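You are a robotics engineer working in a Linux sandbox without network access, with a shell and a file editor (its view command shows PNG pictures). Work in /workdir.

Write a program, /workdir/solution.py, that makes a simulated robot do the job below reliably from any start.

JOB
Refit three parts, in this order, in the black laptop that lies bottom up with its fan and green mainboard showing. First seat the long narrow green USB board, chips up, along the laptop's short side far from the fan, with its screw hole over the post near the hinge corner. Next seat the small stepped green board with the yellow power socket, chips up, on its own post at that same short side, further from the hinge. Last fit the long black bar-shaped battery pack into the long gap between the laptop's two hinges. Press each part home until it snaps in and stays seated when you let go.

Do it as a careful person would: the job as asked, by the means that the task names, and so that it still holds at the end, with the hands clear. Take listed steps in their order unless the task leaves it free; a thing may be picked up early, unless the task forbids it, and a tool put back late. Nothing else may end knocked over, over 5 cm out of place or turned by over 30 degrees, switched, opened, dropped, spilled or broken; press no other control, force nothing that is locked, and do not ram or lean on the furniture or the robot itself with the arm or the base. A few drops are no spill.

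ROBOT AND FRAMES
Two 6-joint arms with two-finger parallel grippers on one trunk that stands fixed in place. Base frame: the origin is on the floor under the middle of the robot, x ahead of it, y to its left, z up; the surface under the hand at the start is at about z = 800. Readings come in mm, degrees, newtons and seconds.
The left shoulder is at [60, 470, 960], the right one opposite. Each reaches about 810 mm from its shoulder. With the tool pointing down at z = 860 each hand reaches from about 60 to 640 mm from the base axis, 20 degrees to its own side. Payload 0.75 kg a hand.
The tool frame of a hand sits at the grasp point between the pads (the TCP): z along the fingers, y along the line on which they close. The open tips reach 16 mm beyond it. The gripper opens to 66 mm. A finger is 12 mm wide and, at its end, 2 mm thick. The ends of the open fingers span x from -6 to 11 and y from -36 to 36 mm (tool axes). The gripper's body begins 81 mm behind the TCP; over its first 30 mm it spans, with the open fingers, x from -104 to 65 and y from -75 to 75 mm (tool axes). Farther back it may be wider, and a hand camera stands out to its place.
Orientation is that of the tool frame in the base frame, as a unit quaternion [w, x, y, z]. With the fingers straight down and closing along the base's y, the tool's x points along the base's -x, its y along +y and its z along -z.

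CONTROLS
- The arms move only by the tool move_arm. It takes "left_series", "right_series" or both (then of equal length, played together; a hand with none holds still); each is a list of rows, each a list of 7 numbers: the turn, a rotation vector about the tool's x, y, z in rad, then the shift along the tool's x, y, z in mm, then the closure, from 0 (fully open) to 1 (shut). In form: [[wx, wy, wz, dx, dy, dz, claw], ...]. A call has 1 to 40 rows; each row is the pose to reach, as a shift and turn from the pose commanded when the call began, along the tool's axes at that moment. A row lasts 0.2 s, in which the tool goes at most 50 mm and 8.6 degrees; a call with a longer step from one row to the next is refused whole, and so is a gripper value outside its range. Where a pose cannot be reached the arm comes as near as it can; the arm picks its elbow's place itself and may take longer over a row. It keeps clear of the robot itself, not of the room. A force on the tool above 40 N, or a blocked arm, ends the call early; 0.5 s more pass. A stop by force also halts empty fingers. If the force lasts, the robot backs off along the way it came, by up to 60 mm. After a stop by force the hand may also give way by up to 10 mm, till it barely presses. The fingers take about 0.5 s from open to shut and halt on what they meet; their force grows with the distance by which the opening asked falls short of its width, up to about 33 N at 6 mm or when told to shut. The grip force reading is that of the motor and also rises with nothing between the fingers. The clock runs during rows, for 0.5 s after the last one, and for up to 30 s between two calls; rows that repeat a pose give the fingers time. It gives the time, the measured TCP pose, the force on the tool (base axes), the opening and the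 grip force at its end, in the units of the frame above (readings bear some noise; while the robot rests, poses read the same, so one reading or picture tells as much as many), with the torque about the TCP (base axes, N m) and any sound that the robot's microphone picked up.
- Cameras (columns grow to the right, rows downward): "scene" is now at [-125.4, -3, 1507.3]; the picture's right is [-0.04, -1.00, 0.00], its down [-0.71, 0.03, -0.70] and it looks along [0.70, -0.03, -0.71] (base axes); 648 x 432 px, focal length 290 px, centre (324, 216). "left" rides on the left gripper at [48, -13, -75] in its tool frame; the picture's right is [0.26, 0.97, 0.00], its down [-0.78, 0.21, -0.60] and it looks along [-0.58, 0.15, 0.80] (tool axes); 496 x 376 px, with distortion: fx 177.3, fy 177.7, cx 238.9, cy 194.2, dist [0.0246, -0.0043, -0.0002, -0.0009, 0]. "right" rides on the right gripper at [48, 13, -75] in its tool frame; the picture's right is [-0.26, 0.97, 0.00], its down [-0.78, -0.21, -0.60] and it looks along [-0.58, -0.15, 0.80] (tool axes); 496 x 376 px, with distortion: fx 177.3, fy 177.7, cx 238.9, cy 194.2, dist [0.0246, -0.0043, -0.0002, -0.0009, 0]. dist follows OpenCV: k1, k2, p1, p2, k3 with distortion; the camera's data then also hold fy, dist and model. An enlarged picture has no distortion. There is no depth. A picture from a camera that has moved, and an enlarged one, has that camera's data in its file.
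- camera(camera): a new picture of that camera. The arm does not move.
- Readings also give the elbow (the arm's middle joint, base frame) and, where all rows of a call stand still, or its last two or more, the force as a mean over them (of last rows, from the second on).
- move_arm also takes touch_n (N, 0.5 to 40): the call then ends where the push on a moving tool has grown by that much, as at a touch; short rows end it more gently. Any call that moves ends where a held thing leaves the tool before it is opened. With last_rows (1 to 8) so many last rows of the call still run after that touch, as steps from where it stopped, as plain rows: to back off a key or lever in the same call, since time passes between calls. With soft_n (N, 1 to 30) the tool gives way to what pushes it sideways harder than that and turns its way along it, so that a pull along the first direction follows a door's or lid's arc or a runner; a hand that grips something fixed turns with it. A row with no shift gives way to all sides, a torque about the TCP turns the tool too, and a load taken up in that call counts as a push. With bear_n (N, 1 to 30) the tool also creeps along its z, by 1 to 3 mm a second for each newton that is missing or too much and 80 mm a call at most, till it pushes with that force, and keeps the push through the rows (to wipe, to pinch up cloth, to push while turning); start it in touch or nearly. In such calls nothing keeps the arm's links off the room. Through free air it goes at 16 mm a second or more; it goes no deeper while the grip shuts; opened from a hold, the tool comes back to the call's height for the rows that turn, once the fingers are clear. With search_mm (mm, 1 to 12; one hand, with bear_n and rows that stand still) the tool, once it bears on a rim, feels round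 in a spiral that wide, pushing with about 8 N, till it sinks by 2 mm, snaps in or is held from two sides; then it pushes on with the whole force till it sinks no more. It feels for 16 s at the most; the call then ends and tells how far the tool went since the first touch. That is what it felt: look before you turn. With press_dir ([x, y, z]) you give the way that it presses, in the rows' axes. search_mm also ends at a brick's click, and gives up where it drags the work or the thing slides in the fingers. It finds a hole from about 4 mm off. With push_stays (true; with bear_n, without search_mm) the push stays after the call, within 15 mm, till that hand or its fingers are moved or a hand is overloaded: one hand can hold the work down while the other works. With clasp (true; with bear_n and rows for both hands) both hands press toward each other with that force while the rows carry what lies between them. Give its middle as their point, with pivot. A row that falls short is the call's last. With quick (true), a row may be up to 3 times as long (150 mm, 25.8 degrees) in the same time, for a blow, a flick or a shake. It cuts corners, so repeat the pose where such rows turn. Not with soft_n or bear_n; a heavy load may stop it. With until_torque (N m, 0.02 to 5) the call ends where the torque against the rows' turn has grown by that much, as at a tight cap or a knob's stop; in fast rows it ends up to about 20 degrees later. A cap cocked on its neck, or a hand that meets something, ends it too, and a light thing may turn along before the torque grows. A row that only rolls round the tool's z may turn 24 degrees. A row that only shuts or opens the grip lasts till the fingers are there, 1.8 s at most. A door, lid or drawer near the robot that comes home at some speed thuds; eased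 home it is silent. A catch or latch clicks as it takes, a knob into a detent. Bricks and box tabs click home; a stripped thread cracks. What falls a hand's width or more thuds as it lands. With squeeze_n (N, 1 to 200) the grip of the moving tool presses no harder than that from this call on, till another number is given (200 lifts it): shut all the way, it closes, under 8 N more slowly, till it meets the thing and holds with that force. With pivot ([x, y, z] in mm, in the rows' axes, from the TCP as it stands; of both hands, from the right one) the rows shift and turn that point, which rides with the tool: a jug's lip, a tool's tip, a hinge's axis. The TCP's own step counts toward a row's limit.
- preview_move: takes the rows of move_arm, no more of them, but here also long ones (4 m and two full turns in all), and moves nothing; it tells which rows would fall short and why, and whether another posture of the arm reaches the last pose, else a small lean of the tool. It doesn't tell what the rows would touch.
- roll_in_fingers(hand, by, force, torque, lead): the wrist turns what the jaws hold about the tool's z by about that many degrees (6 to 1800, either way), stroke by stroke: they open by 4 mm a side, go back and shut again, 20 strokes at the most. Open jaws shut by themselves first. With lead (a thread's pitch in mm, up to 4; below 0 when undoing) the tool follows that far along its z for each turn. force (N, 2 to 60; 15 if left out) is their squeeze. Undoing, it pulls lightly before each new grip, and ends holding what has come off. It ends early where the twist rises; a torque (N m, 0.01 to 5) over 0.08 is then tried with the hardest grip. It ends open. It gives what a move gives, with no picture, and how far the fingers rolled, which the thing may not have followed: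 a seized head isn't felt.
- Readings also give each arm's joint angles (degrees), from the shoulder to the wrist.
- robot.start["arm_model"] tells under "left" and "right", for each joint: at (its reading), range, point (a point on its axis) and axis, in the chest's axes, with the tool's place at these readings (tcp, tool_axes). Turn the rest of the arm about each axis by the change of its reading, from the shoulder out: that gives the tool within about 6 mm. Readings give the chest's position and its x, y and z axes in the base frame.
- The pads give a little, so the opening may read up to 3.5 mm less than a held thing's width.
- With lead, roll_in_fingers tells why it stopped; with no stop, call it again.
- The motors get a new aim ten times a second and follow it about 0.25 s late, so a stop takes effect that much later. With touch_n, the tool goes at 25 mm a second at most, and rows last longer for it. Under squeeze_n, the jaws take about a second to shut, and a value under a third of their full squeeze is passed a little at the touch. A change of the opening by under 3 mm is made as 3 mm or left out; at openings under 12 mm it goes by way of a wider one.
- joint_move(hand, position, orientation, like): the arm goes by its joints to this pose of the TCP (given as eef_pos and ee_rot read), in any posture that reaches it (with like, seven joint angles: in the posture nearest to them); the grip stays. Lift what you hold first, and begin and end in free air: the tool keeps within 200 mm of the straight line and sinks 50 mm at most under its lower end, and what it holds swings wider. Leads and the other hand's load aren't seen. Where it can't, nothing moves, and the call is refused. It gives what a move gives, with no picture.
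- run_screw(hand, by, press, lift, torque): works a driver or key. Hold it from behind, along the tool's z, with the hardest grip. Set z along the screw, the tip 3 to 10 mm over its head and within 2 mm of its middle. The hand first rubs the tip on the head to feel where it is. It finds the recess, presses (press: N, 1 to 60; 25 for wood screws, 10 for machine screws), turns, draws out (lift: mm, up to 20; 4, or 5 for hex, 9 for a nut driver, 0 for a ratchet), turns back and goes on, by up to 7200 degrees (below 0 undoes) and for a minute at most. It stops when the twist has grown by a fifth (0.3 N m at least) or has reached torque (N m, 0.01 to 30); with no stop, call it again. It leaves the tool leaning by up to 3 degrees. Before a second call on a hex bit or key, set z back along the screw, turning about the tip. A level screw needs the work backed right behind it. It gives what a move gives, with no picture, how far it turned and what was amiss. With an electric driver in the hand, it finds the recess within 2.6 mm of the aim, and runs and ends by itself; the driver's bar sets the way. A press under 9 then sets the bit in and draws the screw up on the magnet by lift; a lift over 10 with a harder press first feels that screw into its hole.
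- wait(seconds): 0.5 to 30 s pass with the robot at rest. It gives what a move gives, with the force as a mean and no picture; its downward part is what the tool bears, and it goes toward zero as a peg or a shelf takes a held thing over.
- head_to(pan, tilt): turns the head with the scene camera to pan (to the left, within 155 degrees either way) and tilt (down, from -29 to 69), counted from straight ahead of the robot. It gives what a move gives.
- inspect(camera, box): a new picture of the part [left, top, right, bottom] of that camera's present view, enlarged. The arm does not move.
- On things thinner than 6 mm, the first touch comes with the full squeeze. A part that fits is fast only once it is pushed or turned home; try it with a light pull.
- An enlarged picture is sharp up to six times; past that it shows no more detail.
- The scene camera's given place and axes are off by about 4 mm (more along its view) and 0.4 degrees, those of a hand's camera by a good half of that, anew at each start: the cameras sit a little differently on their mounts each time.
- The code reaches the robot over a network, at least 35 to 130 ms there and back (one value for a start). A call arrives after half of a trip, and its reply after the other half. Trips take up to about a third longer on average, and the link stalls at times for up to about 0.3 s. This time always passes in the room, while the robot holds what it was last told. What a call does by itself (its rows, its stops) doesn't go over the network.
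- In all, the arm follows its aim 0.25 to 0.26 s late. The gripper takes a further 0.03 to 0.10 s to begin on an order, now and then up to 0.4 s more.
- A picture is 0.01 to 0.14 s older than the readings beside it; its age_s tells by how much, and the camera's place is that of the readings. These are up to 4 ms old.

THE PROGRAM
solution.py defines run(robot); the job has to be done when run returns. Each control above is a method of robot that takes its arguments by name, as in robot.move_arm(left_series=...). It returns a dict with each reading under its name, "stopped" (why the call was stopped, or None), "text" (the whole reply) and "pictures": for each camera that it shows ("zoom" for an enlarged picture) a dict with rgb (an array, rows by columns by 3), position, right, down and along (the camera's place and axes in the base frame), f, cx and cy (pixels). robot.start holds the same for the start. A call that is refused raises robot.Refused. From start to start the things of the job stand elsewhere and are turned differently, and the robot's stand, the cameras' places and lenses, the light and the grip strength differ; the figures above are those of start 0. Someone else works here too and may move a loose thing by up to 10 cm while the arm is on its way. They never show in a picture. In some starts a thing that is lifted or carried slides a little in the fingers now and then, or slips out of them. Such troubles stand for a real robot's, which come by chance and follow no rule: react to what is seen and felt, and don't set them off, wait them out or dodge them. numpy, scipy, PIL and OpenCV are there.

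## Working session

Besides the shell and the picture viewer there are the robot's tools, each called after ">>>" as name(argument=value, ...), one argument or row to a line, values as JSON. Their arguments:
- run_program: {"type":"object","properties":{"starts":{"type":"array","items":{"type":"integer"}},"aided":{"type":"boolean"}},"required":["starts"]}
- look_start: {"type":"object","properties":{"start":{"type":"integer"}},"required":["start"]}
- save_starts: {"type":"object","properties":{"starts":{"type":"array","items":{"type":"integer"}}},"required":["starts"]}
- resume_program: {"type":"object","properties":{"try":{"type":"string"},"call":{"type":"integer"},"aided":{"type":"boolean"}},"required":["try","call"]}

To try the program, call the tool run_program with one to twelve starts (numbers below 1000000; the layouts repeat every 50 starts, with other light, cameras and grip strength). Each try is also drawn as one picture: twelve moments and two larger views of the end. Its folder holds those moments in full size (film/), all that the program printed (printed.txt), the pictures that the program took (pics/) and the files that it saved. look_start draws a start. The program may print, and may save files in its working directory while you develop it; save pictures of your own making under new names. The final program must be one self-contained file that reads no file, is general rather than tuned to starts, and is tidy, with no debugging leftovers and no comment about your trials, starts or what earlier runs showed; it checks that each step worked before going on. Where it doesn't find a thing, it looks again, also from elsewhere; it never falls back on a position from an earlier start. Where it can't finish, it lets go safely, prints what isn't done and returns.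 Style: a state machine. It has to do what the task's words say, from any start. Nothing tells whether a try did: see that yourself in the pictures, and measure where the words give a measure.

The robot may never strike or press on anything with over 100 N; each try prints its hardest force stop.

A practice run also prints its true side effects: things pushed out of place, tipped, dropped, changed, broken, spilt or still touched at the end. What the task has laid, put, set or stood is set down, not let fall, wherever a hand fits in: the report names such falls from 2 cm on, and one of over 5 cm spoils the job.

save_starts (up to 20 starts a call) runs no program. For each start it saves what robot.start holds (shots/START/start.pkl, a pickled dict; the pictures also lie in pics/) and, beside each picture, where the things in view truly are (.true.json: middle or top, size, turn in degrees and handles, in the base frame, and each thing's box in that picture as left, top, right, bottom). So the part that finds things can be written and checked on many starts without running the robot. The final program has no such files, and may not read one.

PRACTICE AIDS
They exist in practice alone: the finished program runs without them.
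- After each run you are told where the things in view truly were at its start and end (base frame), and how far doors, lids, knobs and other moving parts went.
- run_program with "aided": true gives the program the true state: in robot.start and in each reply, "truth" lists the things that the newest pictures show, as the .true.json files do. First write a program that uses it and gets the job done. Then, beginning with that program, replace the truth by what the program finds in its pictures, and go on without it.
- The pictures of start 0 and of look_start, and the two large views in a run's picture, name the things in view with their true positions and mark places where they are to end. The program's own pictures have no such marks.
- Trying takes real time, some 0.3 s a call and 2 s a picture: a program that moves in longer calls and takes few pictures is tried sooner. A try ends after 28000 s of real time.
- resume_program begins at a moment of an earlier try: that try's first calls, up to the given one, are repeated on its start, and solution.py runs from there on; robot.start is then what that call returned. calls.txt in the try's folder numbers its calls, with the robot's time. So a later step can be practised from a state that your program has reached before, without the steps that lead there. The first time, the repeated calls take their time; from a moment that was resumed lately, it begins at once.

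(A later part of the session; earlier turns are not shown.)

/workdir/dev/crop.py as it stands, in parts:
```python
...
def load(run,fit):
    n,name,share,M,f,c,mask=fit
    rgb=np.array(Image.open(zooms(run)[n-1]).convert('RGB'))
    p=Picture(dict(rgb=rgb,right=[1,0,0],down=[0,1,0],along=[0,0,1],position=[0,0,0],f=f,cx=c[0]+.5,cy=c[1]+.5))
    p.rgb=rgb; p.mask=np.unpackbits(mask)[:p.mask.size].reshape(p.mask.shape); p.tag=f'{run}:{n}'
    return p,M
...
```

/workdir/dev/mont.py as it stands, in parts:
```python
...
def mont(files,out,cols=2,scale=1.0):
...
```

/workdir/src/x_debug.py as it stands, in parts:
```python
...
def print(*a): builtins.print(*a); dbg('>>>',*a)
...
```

>>> run_program(
  starts=[20,21,22,23,24,25,26,27,28,29],
)

```text
start 20: the program ran to its end; ended at 228 s after 198 calls; force stops 0; side effects: none; picture: runs/059_start20/film.png
truly, at the start (base frame, mm): opened laptop middle [516.0, 145.0, 814.0], turned -100.0 degrees; laptop battery pack middle [333.0, 200.0, 809.0], turned -90.0 degrees; usb board middle [460.0, -99.0, 803.0], turned -90.0 degrees; cooling fan middle [502.0, 260.0, 814.0], turned to -0.0 degrees (shut 0.0, open 360.0); laptop lid middle [524.0, 143.0, 803.0], turned to -0.0 degrees (shut 0.0, open 135.0); power jack board middle [578.0, -92.0, 803.0], turned -90.0 degrees; clock battery middle [595.0, 298.0, 819.0], turned -100.0 degrees; wireless card middle [662.0, -248.0, 801.0], turned -78.0 degrees
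truly, at the end (base frame, mm): opened laptop middle [516.0, 145.0, 814.0], turned -100.0 degrees; cooling fan middle [502.0, 260.0, 814.0], turned to 0.0 degrees (shut 0.0, open 360.0); clock battery middle [595.0, 298.0, 819.0], turned -100.0 degrees; laptop battery pack middle [417.0, 162.0, 816.0], turned -99.0 degrees; wireless card middle [662.0, -248.0, 801.0], turned -78.0 degrees; laptop lid middle [524.0, 144.0, 803.0], turned to -0.0 degrees (shut 0.0, open 135.0); power jack board middle [513.0, -10.0, 814.0], turned -102.0 degrees; usb board middle [436.0, 5.0, 815.0], turned -100.0 degrees; red tester screwdriver middle [800.0, -338.0, 811.0], turned -123.0 degrees
truly, parts that move: cooling fan turns from 0 (shut) to 360 (open) degrees: -0 at the start, -0 to -0 on the way, 0 at the end; laptop lid turns from 0 (shut) to 135 (open) degrees: -0 at the start, -0 to -0 on the way, -0 at the end; right top drawer slides from 0 (shut) to 340 (open) mm: 0 at the start, 0 to 0 on the way, 0 at the end
All three parts are seated.

start 21: the program ran to its end; ended at 287 s after 232 calls; force stops 0; side effects: none; picture: runs/059_start21/film.png
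truly, at the start (base frame, mm): opened laptop middle [523.0, 155.0, 814.0], turned -93.0 degrees; usb board middle [460.0, -99.0, 803.0], turned -90.0 degrees; laptop battery pack middle [333.0, 200.0, 809.0], turned -90.0 degrees; grey aerial lead middle [522.0, 54.0, 811.0]; power jack board middle [579.0, -92.0, 803.0], turned -90.0 degrees; cooling fan middle [496.0, 268.0, 814.0], turned to -0.0 degrees (shut 0.0, open 360.0); laptop lid middle [531.0, 155.0, 803.0], turned to -0.0 degrees (shut 0.0, open 135.0); clock battery middle [584.0, 316.0, 819.0], turned -93.0 degrees; wireless card middle [662.0, -248.0, 801.0], turned -78.0 degrees
truly, at the end (base frame, mm): opened laptop middle [523.0, 155.0, 814.0], turned -93.0 degrees; cooling fan middle [496.0, 268.0, 814.0], turned to 0.0 degrees (shut 0.0, open 360.0); clock battery middle [584.0, 316.0, 819.0], turned -93.0 degrees; laptop battery pack middle [423.0, 161.0, 816.0], turned -93.0 degrees; wireless card middle [662.0, -248.0, 801.0], turned -78.0 degrees; laptop lid middle [531.0, 155.0, 803.0], turned to -0.0 degrees (shut 0.0, open 135.0); usb board middle [459.0, 7.0, 815.0], turned -93.0 degrees; power jack board middle [537.0, 0.0, 814.0], turned -92.0 degrees; red tester screwdriver middle [801.0, -338.0, 811.0], turned -123.0 degrees
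truly, parts that move: cooling fan turns from 0 (shut) to 360 (open) degrees: -0 at the start, -0 to -0 on the way, 0 at the end; laptop lid turns from 0 (shut) to 135 (open) degrees: -0 at the start, -0 to -0 on the way, -0 at the end; right top drawer slides from 0 (shut) to 340 (open) mm: 0 at the start, 0 to 0 on the way, 0 at the end
carry: the left arm was stopped: stopped in row 7 (left hand): the held thing left the tool; the commanded pose is now the measured one
All three parts are seated.

start 22: the program ran to its end; ended at 229 s after 187 calls; force stops 0; side effects: none; picture: runs/059_start22/film.png
truly, at the start (base frame, mm): opened laptop middle [439.0, 77.0, 814.0], turned -87.0 degrees; laptop battery pack middle [283.0, 150.0, 809.0], turned -90.0 degrees; cooling fan middle [401.0, 187.0, 814.0], turned to -0.0 degrees (shut 0.0, open 360.0); laptop lid middle [447.0, 77.0, 803.0], turned to -0.0 degrees (shut 0.0, open 135.0); usb board middle [410.0, -149.0, 803.0], turned -90.0 degrees; grey aerial lead middle [449.0, -24.0, 811.0]; clock battery middle [484.0, 243.0, 819.0], turned -87.0 degrees; power jack board middle [529.0, -142.0, 803.0], turned -90.0 degrees; wireless card middle [612.0, -298.0, 801.0], turned -78.0 degrees
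truly, at the end (base frame, mm): opened laptop middle [439.0, 77.0, 814.0], turned -88.0 degrees; clock battery middle [484.0, 243.0, 819.0], turned -88.0 degrees; wireless card middle [612.0, -298.0, 801.0], turned -78.0 degrees; cooling fan middle [401.0, 187.0, 814.0], turned to 0.0 degrees (shut 0.0, open 360.0); power jack board middle [469.0, -75.0, 814.0], turned -89.0 degrees; usb board middle [390.0, -76.0, 815.0], turned -88.0 degrees; grey aerial lead middle [449.0, -24.0, 811.0]; red tester screwdriver middle [751.0, -388.0, 811.0], turned -123.0 degrees; laptop lid middle [447.0, 78.0, 803.0], turned to -0.0 degrees (shut 0.0, open 135.0); laptop battery pack middle [339.0, 73.0, 816.0], turned -87.0 degrees; nylon spudger middle [557.0, 670.0, 802.0], turned -89.0 degrees; dust brush middle [585.0, 675.0, 808.0], turned -86.0 degrees; bottom cover middle [794.0, 481.0, 843.0], turned -165.0 degrees; old laptop middle [781.0, 529.0, 823.0], turned -85.0 degrees; old laptop lid middle [780.0, 529.0, 804.0], turned to -0.0 degrees (shut 0.0, open 130.0)
truly, parts that move: cooling fan turns from 0 (shut) to 360 (open) degrees: -0 at the start, -0 to -0 on the way, 0 at the end; laptop lid turns from 0 (shut) to 135 (open) degrees: -0 at the start, -0 to -0 on the way, -0 at the end; old laptop lid turns from 0 (shut) to 130 (open) degrees: -0 at the start, -0 to -0 on the way, -0 at the end; right top drawer slides from 0 (shut) to 340 (open) mm: 0 at the start, 0 to 0 on the way, 0 at the end
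All three parts are seated.

start 23: the program ran to its end; ended at 219 s after 174 calls; force stops 0; side effects: none; picture: runs/059_start23/film.png
truly, at the start (base frame, mm): opened laptop middle [502.0, 159.0, 814.0], turned -72.0 degrees; laptop battery pack middle [283.0, 200.0, 809.0], turned -90.0 degrees; usb board middle [410.0, -99.0, 803.0], turned -90.0 degrees; cooling fan middle [436.0, 254.0, 814.0], turned to -0.0 degrees (shut 0.0, open 360.0); laptop lid middle [510.0, 162.0, 803.0], turned to -0.0 degrees (shut 0.0, open 135.0); power jack board middle [529.0, -92.0, 803.0], turned -90.0 degrees; clock battery middle [500.0, 331.0, 819.0], turned -72.0 degrees
truly, at the end (base frame, mm): opened laptop middle [502.0, 159.0, 814.0], turned -72.0 degrees; clock battery middle [500.0, 331.0, 819.0], turned -72.0 degrees; cooling fan middle [436.0, 255.0, 814.0], turned to 0.0 degrees (shut 0.0, open 360.0); wireless card middle [612.0, -248.0, 801.0], turned -78.0 degrees; laptop lid middle [510.0, 162.0, 803.0], turned to -0.0 degrees (shut 0.0, open 135.0); laptop battery pack middle [407.0, 128.0, 816.0], turned -72.0 degrees; red tester screwdriver middle [751.0, -338.0, 811.0], turned -123.0 degrees; usb board middle [497.0, -2.0, 815.0], turned -72.0 degrees; power jack board middle [572.0, 20.0, 814.0], turned -72.0 degrees; nylon spudger middle [557.0, 720.0, 802.0], turned -89.0 degrees
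truly, parts that move: cooling fan turns from 0 (shut) to 360 (open) degrees: -0 at the start, -0 to -0 on the way, 0 at the end; laptop lid turns from 0 (shut) to 135 (open) degrees: -0 at the start, -0 to -0 on the way, -0 at the end; right top drawer slides from 0 (shut) to 340 (open) mm: 0 at the start, 0 to 0 on the way, 0 at the end
All three parts are seated.

start 24: the program ran to its end; ended at 227 s after 188 calls; force stops 0; side effects: none; picture: runs/059_start24/film.png
truly, at the start (base frame, mm): opened laptop middle [472.0, 98.0, 814.0], turned -91.0 degrees; laptop battery pack middle [283.0, 150.0, 809.0], turned -90.0 degrees; cooling fan middle [441.0, 210.0, 814.0], turned to -0.0 degrees (shut 0.0, open 360.0); laptop lid middle [481.0, 98.0, 803.0], turned to -0.0 degrees (shut 0.0, open 135.0); black aerial lead middle [470.0, -1.0, 811.0]; grey aerial lead middle [476.0, -4.0, 811.0]; clock battery middle [526.0, 261.0, 819.0], turned -91.0 degrees; usb board middle [410.0, -149.0, 803.0], turned -90.0 degrees; power jack board middle [528.0, -142.0, 803.0], turned -90.0 degrees
truly, at the end (base frame, mm): opened laptop middle [472.0, 98.0, 814.0], turned -91.0 degrees; clock battery middle [526.0, 261.0, 819.0], turned -91.0 degrees; cooling fan middle [440.0, 210.0, 814.0], turned to 0.0 degrees (shut 0.0, open 360.0); wireless card middle [612.0, -298.0, 801.0], turned -78.0 degrees; usb board middle [415.0, -52.0, 815.0], turned -90.0 degrees; power jack board middle [493.0, -56.0, 814.0], turned -90.0 degrees; laptop battery pack middle [371.0, 100.0, 816.0], turned -90.0 degrees; laptop lid middle [480.0, 98.0, 803.0], turned to -0.0 degrees (shut 0.0, open 135.0); red tester screwdriver middle [750.0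, -388.0, 811.0], turned -123.0 degrees; nylon spudger middle [557.0, 669.0, 802.0], turned -89.0 degrees; dust brush middle [585.0, 675.0, 808.0], turned -86.0 degrees; bottom cover middle [794.0, 481.0, 843.0], turned -165.0 degrees; old laptop middle [781.0, 529.0, 823.0], turned -85.0 degrees
truly, parts that move: cooling fan turns from 0 (shut) to 360 (open) degrees: -0 at the start, -0 to -0 on the way, 0 at the end; laptop lid turns from 0 (shut) to 135 (open) degrees: -0 at the start, -0 to -0 on the way, -0 at the end; right top drawer slides from 0 (shut) to 340 (open) mm: 0 at the start, 0 to 0 on the way, 0 at the end
All three parts are seated.

start 25: the program ran to its end; ended at 223 s after 188 calls; force stops 0; side effects: none; picture: runs/059_start25/film.png
truly, at the start (base frame, mm): opened laptop middle [512.0, 144.0, 814.0], turned -84.0 degrees; laptop battery pack middle [333.0, 150.0, 809.0], turned -90.0 degrees; usb board middle [460.0, -149.0, 803.0], turned -90.0 degrees; cooling fan middle [468.0, 252.0, 814.0], turned to -0.0 degrees (shut 0.0, open 360.0); laptop lid middle [520.0, 145.0, 803.0], turned to -0.0 degrees (shut 0.0, open 135.0); black aerial lead middle [522.0, 46.0, 811.0]; grey aerial lead middle [527.0, 44.0, 811.0]; power jack board middle [579.0, -142.0, 803.0], turned -90.0 degrees; clock battery middle [547.0, 312.0, 819.0], turned -84.0 degrees; wireless card middle [662.0, -298.0, 801.0], turned -78.0 degrees
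truly, at the end (base frame, mm): opened laptop middle [512.0, 145.0, 814.0], turned -84.0 degrees; clock battery middle [547.0, 313.0, 819.0], turned -84.0 degrees; cooling fan middle [468.0, 252.0, 814.0], turned to 0.0 degrees (shut 0.0, open 360.0); wireless card middle [662.0, -298.0, 801.0], turned -78.0 degrees; laptop battery pack middle [412.0, 135.0, 816.0], turned -84.0 degrees; laptop lid middle [520.0, 146.0, 803.0], turned to -0.0 degrees (shut 0.0, open 135.0); usb board middle [471.0, -11.0, 815.0], turned -85.0 degrees; power jack board middle [550.0, -6.0, 814.0], turned -90.0 degrees; nylon spudger middle [607.0, 670.0, 802.0], turned -89.0 degrees; black aerial lead middle [521.0, 46.0, 811.0]; red tester screwdriver middle [801.0, -388.0, 811.0], turned -123.0 degrees; dust brush middle [635.0, 675.0, 808.0], turned -86.0 degrees; grey aerial lead middle [527.0, 44.0, 811.0]
truly, parts that move: cooling fan turns from 0 (shut) to 360 (open) degrees: -0 at the start, -0 to -0 on the way, 0 at the end; laptop lid turns from 0 (shut) to 135 (open) degrees: -0 at the start, -0 to -0 on the way, -0 at the end; right top drawer slides from 0 (shut) to 340 (open) mm: 0 at the start, 0 to 0 on the way, 0 at the end
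All three parts are seated.

start 26: the program ran to its end; ended at 296 s after 244 calls; force stops 0; side effects: none; picture: runs/059_start26/film.png
truly, at the start (base frame, mm): opened laptop middle [556.0, 192.0, 814.0], turned -98.0 degrees; laptop battery pack middle [383.0, 200.0, 809.0], turned -90.0 degrees; usb board middle [510.0, -99.0, 803.0], turned -90.0 degrees; power jack board middle [629.0, -92.0, 803.0], turned -90.0 degrees; cooling fan middle [539.0, 307.0, 814.0], turned to -0.0 degrees (shut 0.0, open 360.0); laptop lid middle [564.0, 191.0, 803.0], turned to -0.0 degrees (shut 0.0, open 135.0); clock battery middle [631.0, 347.0, 819.0], turned -98.0 degrees
truly, at the end (base frame, mm): opened laptop middle [556.0, 192.0, 814.0], turned -98.0 degrees; cooling fan middle [539.0, 307.0, 814.0], turned to -0.0 degrees (shut 0.0, open 360.0); laptop battery pack middle [457.0, 206.0, 816.0], turned -98.0 degrees; clock battery middle [631.0, 347.0, 819.0], turned -98.0 degrees; laptop lid middle [564.0, 191.0, 803.0], turned to -0.0 degrees (shut 0.0, open 135.0); wireless card middle [712.0, -248.0, 801.0], turned -78.0 degrees; usb board middle [480.0, 50.0, 815.0], turned -98.0 degrees; power jack board middle [558.0, 37.0, 814.0], turned -98.0 degrees
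truly, parts that move: cooling fan turns from 0 (shut) to 360 (open) degrees: -0 at the start, -0 to -0 on the way, -0 at the end; laptop lid turns from 0 (shut) to 135 (open) degrees: -0 at the start, -0 to -0 on the way, -0 at the end; right top drawer slides from 0 (shut) to 340 (open) mm: 0 at the start, 0 to 0 on the way, 0 at the end
All three parts are seated.

start 27: the program ran to its end; ended at 225 s after 198 calls; force stops 0; side effects: none; picture: runs/059_start27/film.png
truly, at the start (base frame, mm): opened laptop middle [524.0, 82.0, 814.0], turned -96.0 degrees; usb board middle [460.0, -199.0, 803.0], turned -90.0 degrees; nylon spudger middle [607.0, 619.0, 802.0], turned -89.0 degrees; dust brush middle [635.0, 625.0, 808.0], turned -86.0 degrees; power jack board middle [578.0, -192.0, 803.0], turned -90.0 degrees; left top drawer middle [470.0, 601.0, 635.0], slid to 0.0 (shut 0.0, open 360.0); microfibre cloth middle [649.0, 822.0, 803.0], its own corners [[571.0, 898.0, 803.0], [574.0, 750.0, 803.0], [722.0, 750.0, 803.0], [719.0, 897.0, 803.0]], 100% lying open; laptop battery pack middle [333.0, 100.0, 809.0], turned -90.0 degrees; wireless card middle [662.0, -348.0, 801.0], turned -78.0 degrees; laptop lid middle [532.0, 81.0, 803.0], turned to -0.0 degrees (shut 0.0, open 135.0)
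truly, at the end (base frame, mm): opened laptop middle [524.0, 82.0, 814.0], turned -96.0 degrees; cooling fan middle [503.0, 197.0, 814.0], turned to 0.0 degrees (shut 0.0, open 360.0); wireless card middle [662.0, -348.0, 801.0], turned -78.0 degrees; usb board middle [452.0, -62.0, 815.0], turned -97.0 degrees; power jack board middle [530.0, -73.0, 814.0], turned -102.0 degrees; laptop battery pack middle [424.0, 94.0, 816.0], turned -96.0 degrees; nylon spudger middle [607.0, 619.0, 802.0], turned -89.0 degrees; dust brush middle [635.0, 625.0, 808.0], turned -86.0 degrees; red tester screwdriver middle [800.0, -438.0, 811.0], turned -123.0 degrees
truly, parts that move: left top drawer slides from 0 (shut) to 360 (open) mm: 0 at the start, 0 to 0 on the way, 0 at the end; laptop lid turns from 0 (shut) to 135 (open) degrees: -0 at the start, -0 to -0 on the way, -0 at the end; cooling fan turns from 0 (shut) to 360 (open) degrees: -0 at the start, -0 to -0 on the way, 0 at the end; right top drawer slides from 0 (shut) to 340 (open) mm: 0 at the start, 0 to 0 on the way, 0 at the end
All three parts are seated.

start 28: the program ran to its end; ended at 211 s after 174 calls; force stops 0; side effects: none; picture: runs/059_start28/film.png
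truly, at the start (base frame, mm): opened laptop middle [541.0, 31.0, 814.0], turned -85.0 degrees; usb board middle [460.0, -199.0, 803.0], turned -90.0 degrees; laptop battery pack middle [333.0, 100.0, 809.0], turned -90.0 degrees; power jack board middle [578.0, -192.0, 803.0], turned -90.0 degrees; cooling fan middle [498.0, 139.0, 814.0], turned to -0.0 degrees (shut 0.0, open 360.0); wireless card middle [662.0, -348.0, 801.0], turned -78.0 degrees; laptop lid middle [549.0, 32.0, 803.0], turned to -0.0 degrees (shut 0.0, open 135.0); clock battery middle [578.0, 199.0, 819.0], turned -85.0 degrees
truly, at the end (base frame, mm): opened laptop middle [541.0, 31.0, 814.0], turned -85.0 degrees; usb board middle [500.0, -125.0, 815.0], turned -85.0 degrees; wireless card middle [662.0, -348.0, 801.0], turned -78.0 degrees; clock battery middle [578.0, 199.0, 819.0], turned -85.0 degrees; power jack board middle [578.0, -120.0, 814.0], turned -84.0 degrees; cooling fan middle [498.0, 139.0, 814.0], turned to 0.0 degrees (shut 0.0, open 360.0); nylon spudger middle [607.0, 619.0, 802.0], turned -89.0 degrees; dust brush middle [635.0, 625.0, 808.0], turned -86.0 degrees; laptop battery pack middle [441.0, 22.0, 816.0], turned -84.0 degrees; red tester screwdriver middle [800.0, -438.0, 811.0], turned -123.0 degrees; laptop lid middle [549.0, 32.0, 803.0], turned to -0.0 degrees (shut 0.0, open 135.0)
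truly, parts that move: cooling fan turns from 0 (shut) to 360 (open) degrees: -0 at the start, -0 to -0 on the way, 0 at the end; laptop lid turns from 0 (shut) to 135 (open) degrees: -0 at the start, -0 to -0 on the way, -0 at the end; right top drawer slides from 0 (shut) to 340 (open) mm: 0 at the start, 0 to 0 on the way, 0 at the end
All three parts are seated.

start 29: the program ran to its end; ended at 237 s after 202 calls; force stops 0; side effects: none; picture: runs/059_start29/film.png
truly, at the start (base frame, mm): opened laptop middle [571.0, 34.0, 814.0], turned -76.0 degrees; laptop battery pack middle [383.0, 100.0, 809.0], turned -90.0 degrees; cooling fan middle [511.0, 134.0, 814.0], turned to -0.0 degrees (shut 0.0, open 360.0); laptop lid middle [579.0, 36.0, 803.0], turned to -0.0 degrees (shut 0.0, open 135.0); clock battery middle [581.0, 206.0, 819.0], turned -76.0 degrees; grey aerial lead middle [601.0, -63.0, 811.0]; usb board middle [510.0, -199.0, 803.0], turned -90.0 degrees; power jack board middle [629.0, -192.0, 803.0], turned -90.0 degrees
truly, at the end (base frame, mm): opened laptop middle [570.0, 35.0, 814.0], turned -76.0 degrees; usb board middle [553.0, -125.0, 815.0], turned -77.0 degrees; clock battery middle [580.0, 206.0, 819.0], turned -76.0 degrees; cooling fan middle [511.0, 135.0, 814.0], turned to 0.1 degrees (shut 0.0, open 360.0); power jack board middle [630.0, -109.0, 814.0], turned -76.0 degrees; wireless card middle [712.0, -348.0, 801.0], turned -78.0 degrees; laptop battery pack middle [473.0, 10.0, 816.0], turned -76.0 degrees; nylon spudger middle [657.0, 620.0, 802.0], turned -89.0 degrees; dust brush middle [685.0, 625.0, 808.0], turned -86.0 degrees; laptop lid middle [578.0, 37.0, 803.0],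 turned to -0.0 degrees (shut 0.0, open 135.0)
truly, parts that move: cooling fan turns from 0 (shut) to 360 (open) degrees: -0 at the start, -0 to 0.1 on the way, 0.1 at the end; laptop lid turns from 0 (shut) to 135 (open) degrees: -0 at the start, -0 to -0 on the way, -0 at the end; right top drawer slides from 0 (shut) to 340 (open) mm: 0 at the start, 0 to 0 on the way, 0 at the end
All three parts are seated.
```

View /workdir/runs/059_start25/film.png

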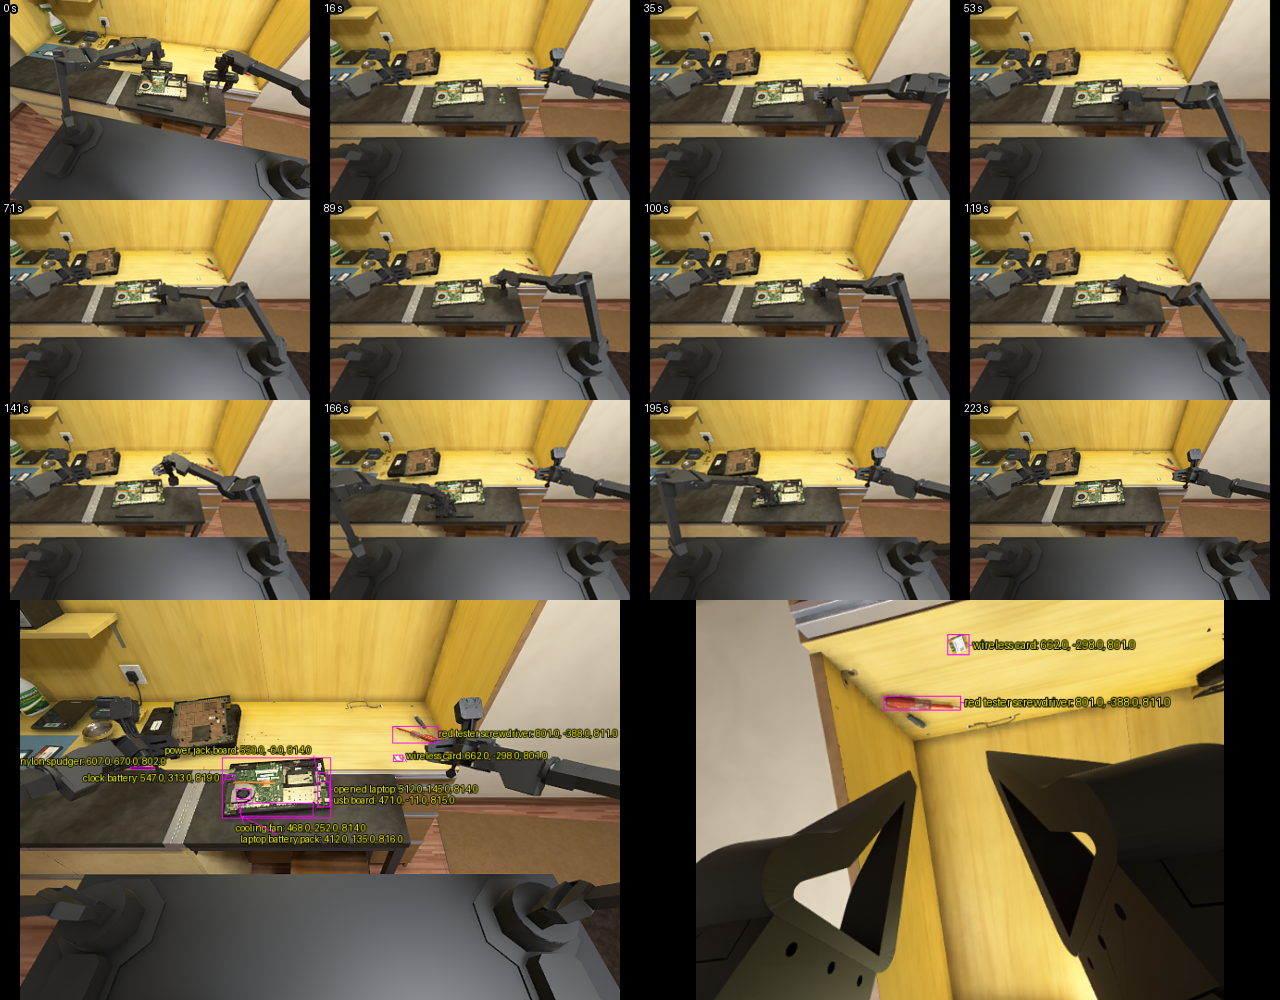

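View /workdir/runs/059_start21/film.png

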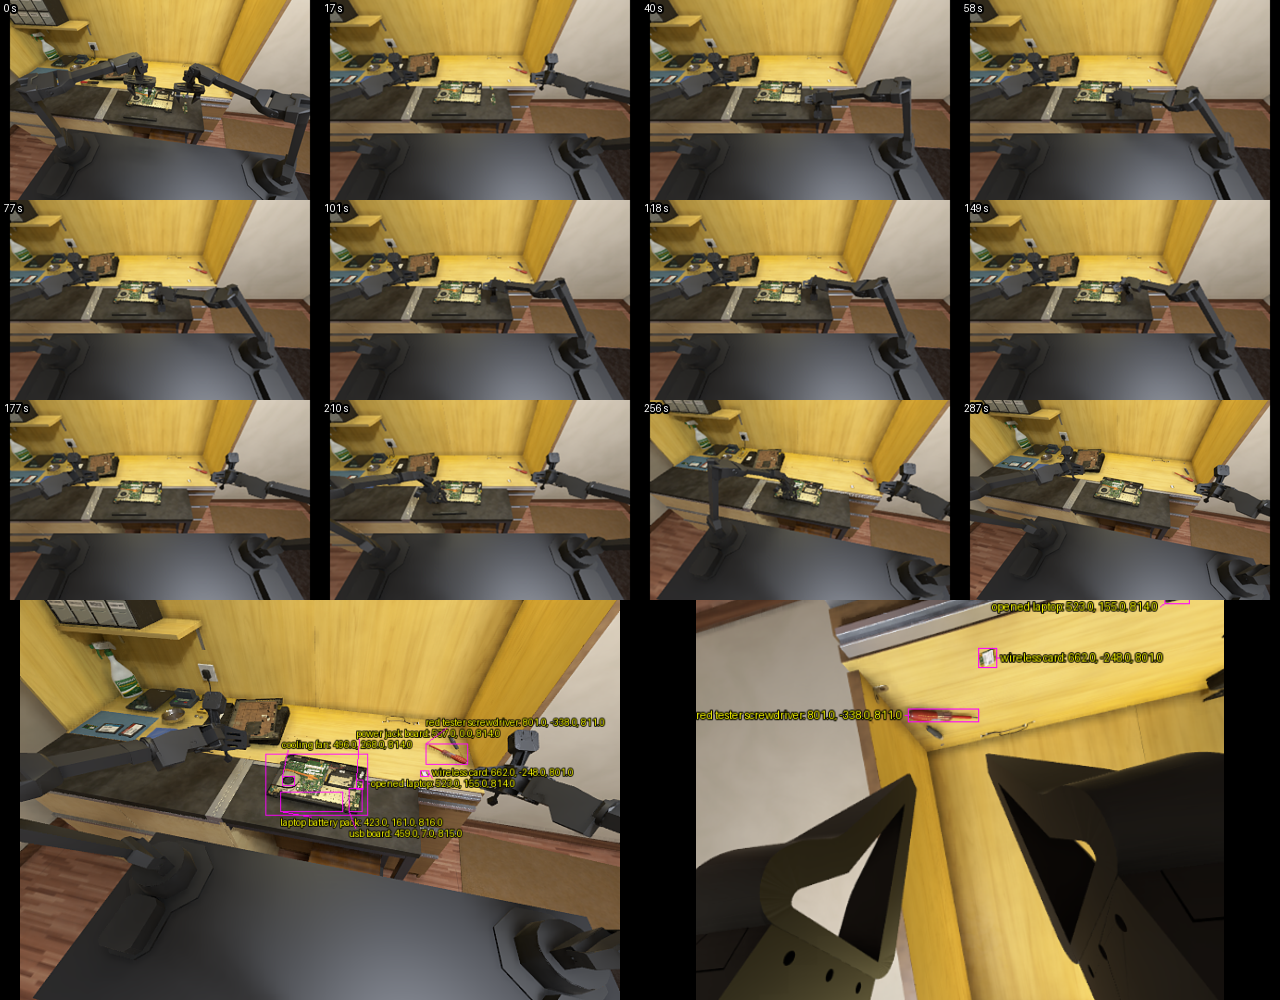

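```bash
cd /workdir && ls runs/059_start25 runs/059_start25/film && ls runs/059_start25/pics | wc -l && cat runs/059_start25/calls.txt | cut -c1-200 | sed -n 75,150p; cat src/x_debug.py
```

```text
runs/059_start25:
calls.txt
film
film.png
pics
printed.txt
solution.py

runs/059_start25/film:
00_0s.png
01_16s.png
02_35s.png
03_53s.png
04_71s.png
05_89s.png
06_100s.png
07_119s.png
08_141s.png
09_166s.png
10_195s.png
11_223s.png
150
75 91.2 s move_arm
76 91.2 s inspect
77 93.2 s move_arm
78 93.3 s inspect
79 94.6 s move_arm
80 95.8 s move_arm
81 95.8 s inspect
82 97.1 s move_arm
83 97.1 s inspect
84 98.3 s move_arm
85 98.4 s inspect
86 99.6 s move_arm
87 99.7 s inspect
88 101.7 s move_arm
89 101.9 s inspect
90 103.9 s move_arm
91 106.3 s move_arm
92 106.4 s inspect
93 108.0 s move_arm
94 109.2 s move_arm
95 109.2 s inspect
96 111.1 s move_arm
97 111.1 s inspect
98 112.9 s move_arm
99 112.9 s inspect
100 115.0 s move_arm
101 117.0 s move_arm
102 119.0 s move_arm
103 119.1 s inspect
104 119.2 s inspect
105 121.1 s move_arm
106 121.2 s inspect
107 121.6 s inspect
108 123.6 s move_arm
109 124.8 s move_arm
110 126.0 s move_arm
111 127.2 s move_arm
112 128.3 s move_arm
113 129.5 s move_arm
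114 130.9 s move_arm
115 132.3 s move_arm
116 133.7 s move_arm
117 135.7 s move_arm
118 137.7 s move_arm
119 137.7 s inspect
120 137.8 s inspect
121 139.4 s move_arm
122 141.4 s move_arm
123 149.0 s move_arm
124 154.4 s move_arm
125 155.8 s move_arm
126 157.7 s move_arm
127 157.8 s inspect
128 160.1 s move_arm
129 160.2 s inspect
130 162.4 s move_arm
131 163.6 s move_arm
132 163.7 s inspect
133 164.9 s move_arm
134 165.0 s inspect
135 166.2 s move_arm
136 166.3 s inspect
137 167.5 s move_arm
138 167.5 s inspect
139 168.8 s move_arm
140 168.8 s inspect
141 170.1 s move_arm
142 170.1 s inspect
143 171.3 s move_arm
144 171.4 s inspect
145 173.4 s move_arm
146 173.5 s inspect
147 175.5 s move_arm
148 177.4 s move_arm
149 177.5 s inspect
150 179.1 s move_arm


import pickle, time, builtins
np.set_printoptions(suppress=True, precision=2, linewidth=200)
_log=open('log.txt','w',buffering=1); FITS=[]; NPIC=[0]; TNOW=[0]
def dbg(*a): builtins.print(*a,file=_log)
def print(*a): builtins.print(*a); dbg('>>>',*a)
def six(T): return np.r_[T[:3,3],np.degrees(rotvec(T))].round(2)
def _wrap(cls,name,after=None,before=None):
    f=getattr(cls,name)
    def g(self,*a,**k):
        if before: before(self,*a,**k)
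        r=f(self,*a,**k)
        if after: after(self,r,*a,**k)
        return r
    g.__name__=name; setattr(cls,name,g)
def _pic(self,r,data): self.rgb=data['rgb']; NPIC[0]+=1; self.n=NPIC[0]; self.im=None
_wrap(Picture,'__init__',_pic)
def _call(self,r,control,**k):
    TNOW[0]=r.get('t',TNOW[0])
    o=[l for l in r['text'].split('\n') if not l.startswith(('left_','chest ','head pan','right_','t:','right joints','left joints','stops so'))] if control=='move_arm' else []
    if o or r.get('heard') or r.get('stopped'): dbg('   !!',TNOW[0],control,o,r.get('heard'),r.get('stopped'))
_wrap(Link,'__call__',_call)
def draw(picture, model, place, im=None, k=1):
    if im is None: im = cv2.resize((255*(picture.rgb/255)**.7*(.6+.4*picture.mask[...,None])).astype(np.uint8), None, fx=k, fy=k, interpolation=cv2.INTER_CUBIC)
    place=inv(picture.camera)@place
    f = edges(picture, model, place, 2)
    if f is None: return im
    seen, targets, across, strength = f
    px = picture.pixels(apply(place, model.points[seen])); miss = np.linalg.norm(targets - px, axis=1)
    for p, m, s in zip(px, miss, strength):
        u,v=np.round((p+.5)*k-.5).astype(int)
        im[max(v-(k>1),0):v+1,max(u-(k>1),0):u+1]=((0,255,255) if m<1 and s>.05 else (255,0,0))
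    return im
_refine=refine; LAST=[]
def refine(picture,model,*a,**k):
    r=_refine(picture,model,*a,**k); LAST.append(r); return r
_find=Thing.match; SH={}
def _f(self,picture,guess,*a,**k):
    LAST.clear(); t=time.time()
    try:
        share,place=_find(self,picture,guess,*a,**k); return share,place
    finally:
        SH[self.name]='%.2f'%share+('*%d'%len(LAST) if len(LAST)>1 else '')
        if share!=LAST[0][0] or share<.65: dbg('      search',self.name,picture.n,'%.2f>%.2f'%(LAST[0][0],share),len(LAST),'off',six(inv(guess)@place),'%.1fs'%(time.time()-t))
        picture.im=draw(picture,self.model,place,picture.im); cv2.putText(picture.im,str(picture.n),(4,30),0,.5,(255,0,255),1)
        cv2.imwrite('v%03d.jpg'%picture.n,picture.im[...,::-1],[1,90])
        FITS.append((picture.n,self.name,share,inv(picture.camera)@place,picture.f,picture.centre,np.packbits(picture.mask)))
Thing.match=_f
for _s in 'prepare survey approach grasp carry land release inspect press next_part recover finish lay_down seek plan topple roll_back drag'.split():
    if hasattr(Job,_s): _wrap(Job,_s,before=lambda self,_s=_s: dbg('==',_s,TNOW[0],self.todo[0].name if self.todo else ''))
_wrap(Job,'spot',lambda self,r,thing,*a: dbg('spot',thing.name,NPIC[0],six(self.surveyed[thing]) if r else None,SH.get(thing.name)))
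_wrap(Job,'plan',lambda self,r: r.__name__=='approach' and dbg('plan',self.arm.side,'lean %d'%round(np.degrees(np.arccos(-self.grasp_pose[2,2]))),self.relayed,[round(self.arm.bend(f@self.grasp_pose)) for f in (self.place,self.seat)]))
def _sg(self,r,**k):
    A=self.arm; dbg(NPIC[0],'g',SH[self.part.name],(apply(inv(self.place)@A.pose,TOE)-apply(self.grasp_pose,TOE)).round(1),six(inv(r[0])@A.pose)[3:].round(1),'F',A.force,A.opening)
_wrap(Job,'sight_grasp',_sg)
def _sb(self,r,*a,**k):
    A=self.arm; e=inv(self.seat)@self.place; c=self.part.hulls[0].mean(0)
    dbg(NPIC[0],'s',SH[self.part.name],SH['laptop'],(apply(e,c)-c).round(1),six(e)[3:].round(1),'toe',apply(inv(self.place)@A.pose,TOE).round(1),'F',A.force,A.opening)
_wrap(Job,'sight_seat',_sb); _wrap(Job,'sight_lying',_sb)
_wrap(Arm,'lean_on',lambda self,r,aim,force: dbg('   push',round(np.linalg.norm(force)),'F',self.force,apply(self.pose,TOE).round(1)))
_wrap(Arm,'calibrate',lambda self,r: dbg('cal',self.side,r,'%.2f'%LAST[-1][0],six(LAST[-1][1])))
_wrap(Job,'choose_cant',lambda self,r,seat: dbg('cant',six(r)[3:5].round(),'bend',round(self.arm.bend(seat@r@inv(self.held))),'now',np.degrees(self.arm.joints).round()))
_wrap(Job,'choose_tip',lambda self,r: dbg('tip',round(heading(r)),'lean',round(np.degrees(np.arccos(-r[2,2]))),'bend',round(self.arm.bend(self.place@r))))
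_wrap(Job,'grasp',before=lambda self: dbg('grasp_pose',six(self.grasp_pose@tilt(180,0))[3:].round(),'bend',round(self.arm.bend(self.place@self.grasp_pose))))
_run=run
def run(robot):
    try: _run(robot)
    finally: pickle.dump(FITS,open('fits.pkl','wb')); dbg('end',TNOW[0])
```

```bash
cd /workdir && for s in 20 21 22 23 24 25 26 27 28 29; do echo "== $s"; ls runs/059_start$s/pics | grep png | tr '\n' ' ' | cut -c1-1500 | tail -c 700; echo; done 2>&1 | head -12; cat dev/mont.py; cat runs/059_start25/pics/$(ls runs/059_start25/pics | grep json | sed -n 40p)
```

```text
== 20
_zoom.png 043_zoom.png 046_zoom.png 048_zoom.png 050_zoom.png 052_zoom.png 055_zoom.png 058_zoom.png 062_zoom.png 064_zoom.png 066_zoom.png 068_zoom.png 074_zoom.png 075_zoom.png 078_zoom.png 079_zoom.png 098_zoom.png 099_zoom.png 105_zoom.png 107_zoom.png 112_zoom.png 114_zoom.png 116_zoom.png 119_zoom.png 121_zoom.png 123_zoom.png 127_zoom.png 129_zoom.png 131_zoom.png 136_zoom.png 137_zoom.png 145_zoom.png 146_zoom.png 161_zoom.png 162_zoom.png 171_zoom.png 173_zoom.png 176_zoom.png 180_zoom.png 183_zoom.png 185_zoom.png 187_zoom.png 189_zoom.png 191_zoom.png 193_zoom.png 197_zoom.png 199_zoom.png 202_zoom.png 204_zoom.png 206_zoom.png 208_zoom.png 210_zoom.png 222_zoom.png 223_zoom.png 

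== 21
zoom.png 072_zoom.png 074_zoom.png 075_zoom.png 088_zoom.png 089_zoom.png 095_zoom.png 097_zoom.png 101_zoom.png 108_zoom.png 110_zoom.png 112_zoom.png 115_zoom.png 117_zoom.png 119_zoom.png 123_zoom.png 130_zoom.png 138_zoom.png 140_zoom.png 142_zoom.png 147_zoom.png 148_zoom.png 152_zoom.png 153_zoom.png 166_zoom.png 168_zoom.png 176_zoom.png 179_zoom.png 184_zoom.png 187_zoom.png 189_zoom.png 192_zoom.png 194_zoom.png 203_scene.png 204_zoom.png 205_zoom.png 206_zoom.png 207_zoom.png 212_zoom.png 214_zoom.png 218_zoom.png 225_zoom.png 227_zoom.png 229_zoom.png 231_zoom.png 233_zoom.png 235_zoom.png 238_zoom.png 240_zoom.png 243_zoom.png 245_zoom.png 247_zoom.png 260_zoom.png 261_zoom.png 

== 22
_zoom.png 029_zoom.png 032_zoom.png 034_zoom.png 037_zoom.png 039_zoom.png 041_zoom.png 043_zoom.png 047_zoom.png 049_zoom.png 051_zoom.png 057_zoom.png 058_zoom.png 062_zoom.png 063_zoom.png 080_zoom.png 081_zoom.png 087_zoom.png 089_zoom.png 094_zoom.png 097_zoom.png 100_zoom.png 102_zoom.png 104_zoom.png 106_zoom.png 109_zoom.png 113_zoom.png 115_zoom.png 117_zoom.png 119_zoom.png 124_zoom.png 125_zoom.png 129_zoom.png 130_zoom.png 145_zoom.png 146_zoom.png 154_zoom.png 156_zoom.png 164_zoom.png 168_zoom.png 170_zoom.png 172_zoom.png 175_zoom.png 178_zoom.png 181_zoom.png 186_zoom.png 188_zoom.png 190_zoom.png 192_zoom.png 194_zoom.png 196_zoom.png 198_zoom.png 211_zoom.png 212_zoom.png 

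== 23
_zoom.png 018_zoom.png 020_zoom.png 021_zoom.png 026_zoom.png 029_zoom.png 033_zoom.png 036_zoom.png 038_zoom.png 040_zoom.png 042_zoom.png 045_zoom.png 048_zoom.png 051_zoom.png 053_zoom.png 058_zoom.png 059_zoom.png 065_zoom.png 066_zoom.png 080_zoom.png 081_zoom.png 087_zoom.png 089_zoom.png 092_zoom.png 095_zoom.png 097_zoom.png 100_zoom.png 102_zoom.png 106_zoom.png 109_zoom.png 111_zoom.png 114_zoom.png 116_zoom.png 121_zoom.png 122_zoom.png 126_zoom.png 127_zoom.png 140_zoom.png 141_zoom.png 151_zoom.png 153_zoom.png 158_zoom.png 164_zoom.png 166_zoom.png 168_zoom.png 170_zoom.png 173_zoom.png 176_zoom.png 178_zoom.png 181_zoom.png 184_zoom.png 186_zoom.png 197_zoom.png 198_zoom.png 

import sys
from PIL import Image, ImageDraw
def mont(files,out,cols=2,scale=1.0):
    ims=[Image.open(f).convert('RGB') if isinstance(f,str) else Image.fromarray(f) for f in files]
    ims=[i.resize((int(i.width*scale),int(i.height*scale)),Image.LANCZOS) for i in ims]
    w=max(i.width for i in ims);h=max(i.height for i in ims)
    W=Image.new('RGB',(w*cols,h*((len(ims)+cols-1)//cols)))
    for k,i in enumerate(ims):
        W.paste(i,((k%cols)*w,(k//cols)*h))
        if isinstance(files[k],str): ImageDraw.Draw(W).text(((k%cols)*w+3,(k//cols)*h+3),'/'.join(files[k].split('/')[-3:]),fill=(255,0,255))
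    W.save(out)
if __name__=='__main__':
    mont(sys.argv[3:],'/workdir/pics/m.png',int(sys.argv[1]),float(sys.argv[2]))
{"position": [546.8, -166.4, 911.4], "right": [-0.2482, -0.9501, -0.189], "down": [-0.9685, 0.2479, 0.0252], "along": [0.0229, 0.1894, -0.9816], "f": 287.4, "cx": 264.3, "cy": 257.8, "age_s": 0.033}
```

```bash
cd /workdir && cat > dev/ends.py <<'E'
import sys,glob,json,os,numpy as np
sys.path.insert(0,'/workdir/dev')
from mont import mont
def pairs(d):
    fs=sorted(glob.glob(d+'/pics/*_zoom.png')); out=[]
    n=[int(os.path.basename(f)[:3]) for f in fs]
    z=[json.load(open(f[:-4]+'.json'))['position'][2] for f in fs]
    for i in range(len(fs)-1):
        if n[i+1]==n[i]+1 and z[i]<1000 and z[i+1]<1000: out.append((fs[i],fs[i+1]))
    return out
if __name__=='__main__':
    run=sys.argv[1]; k=int(sys.argv[2]); w=int(sys.argv[3]); fl=[]
    for s in sys.argv[4:]:
        p=pairs(f'/workdir/runs/{run}_start{s}'); print(s,[os.path.basename(a[0])[:3] for a in p]); fl.append(p[k][w])
    mont(fl,'/workdir/pics/m.png',3 if len(fl)<7 else 4,1.0 if len(fl)<7 else .75)
E
python3 dev/ends.py 059 5 1 20 22 23 24 25 27
```

```text
20 ['074', '078', '098', '136', '145', '161', '222']
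22 ['057', '062', '080', '124', '129', '145', '211']
23 ['058', '065', '080', '121', '126', '140', '197']
24 ['063', '067', '082', '133', '142', '156', '213']
25 ['060', '065', '080', '122', '125', '140', '212']
27 ['073', '077', '093', '145', '150', '168', '223']
```

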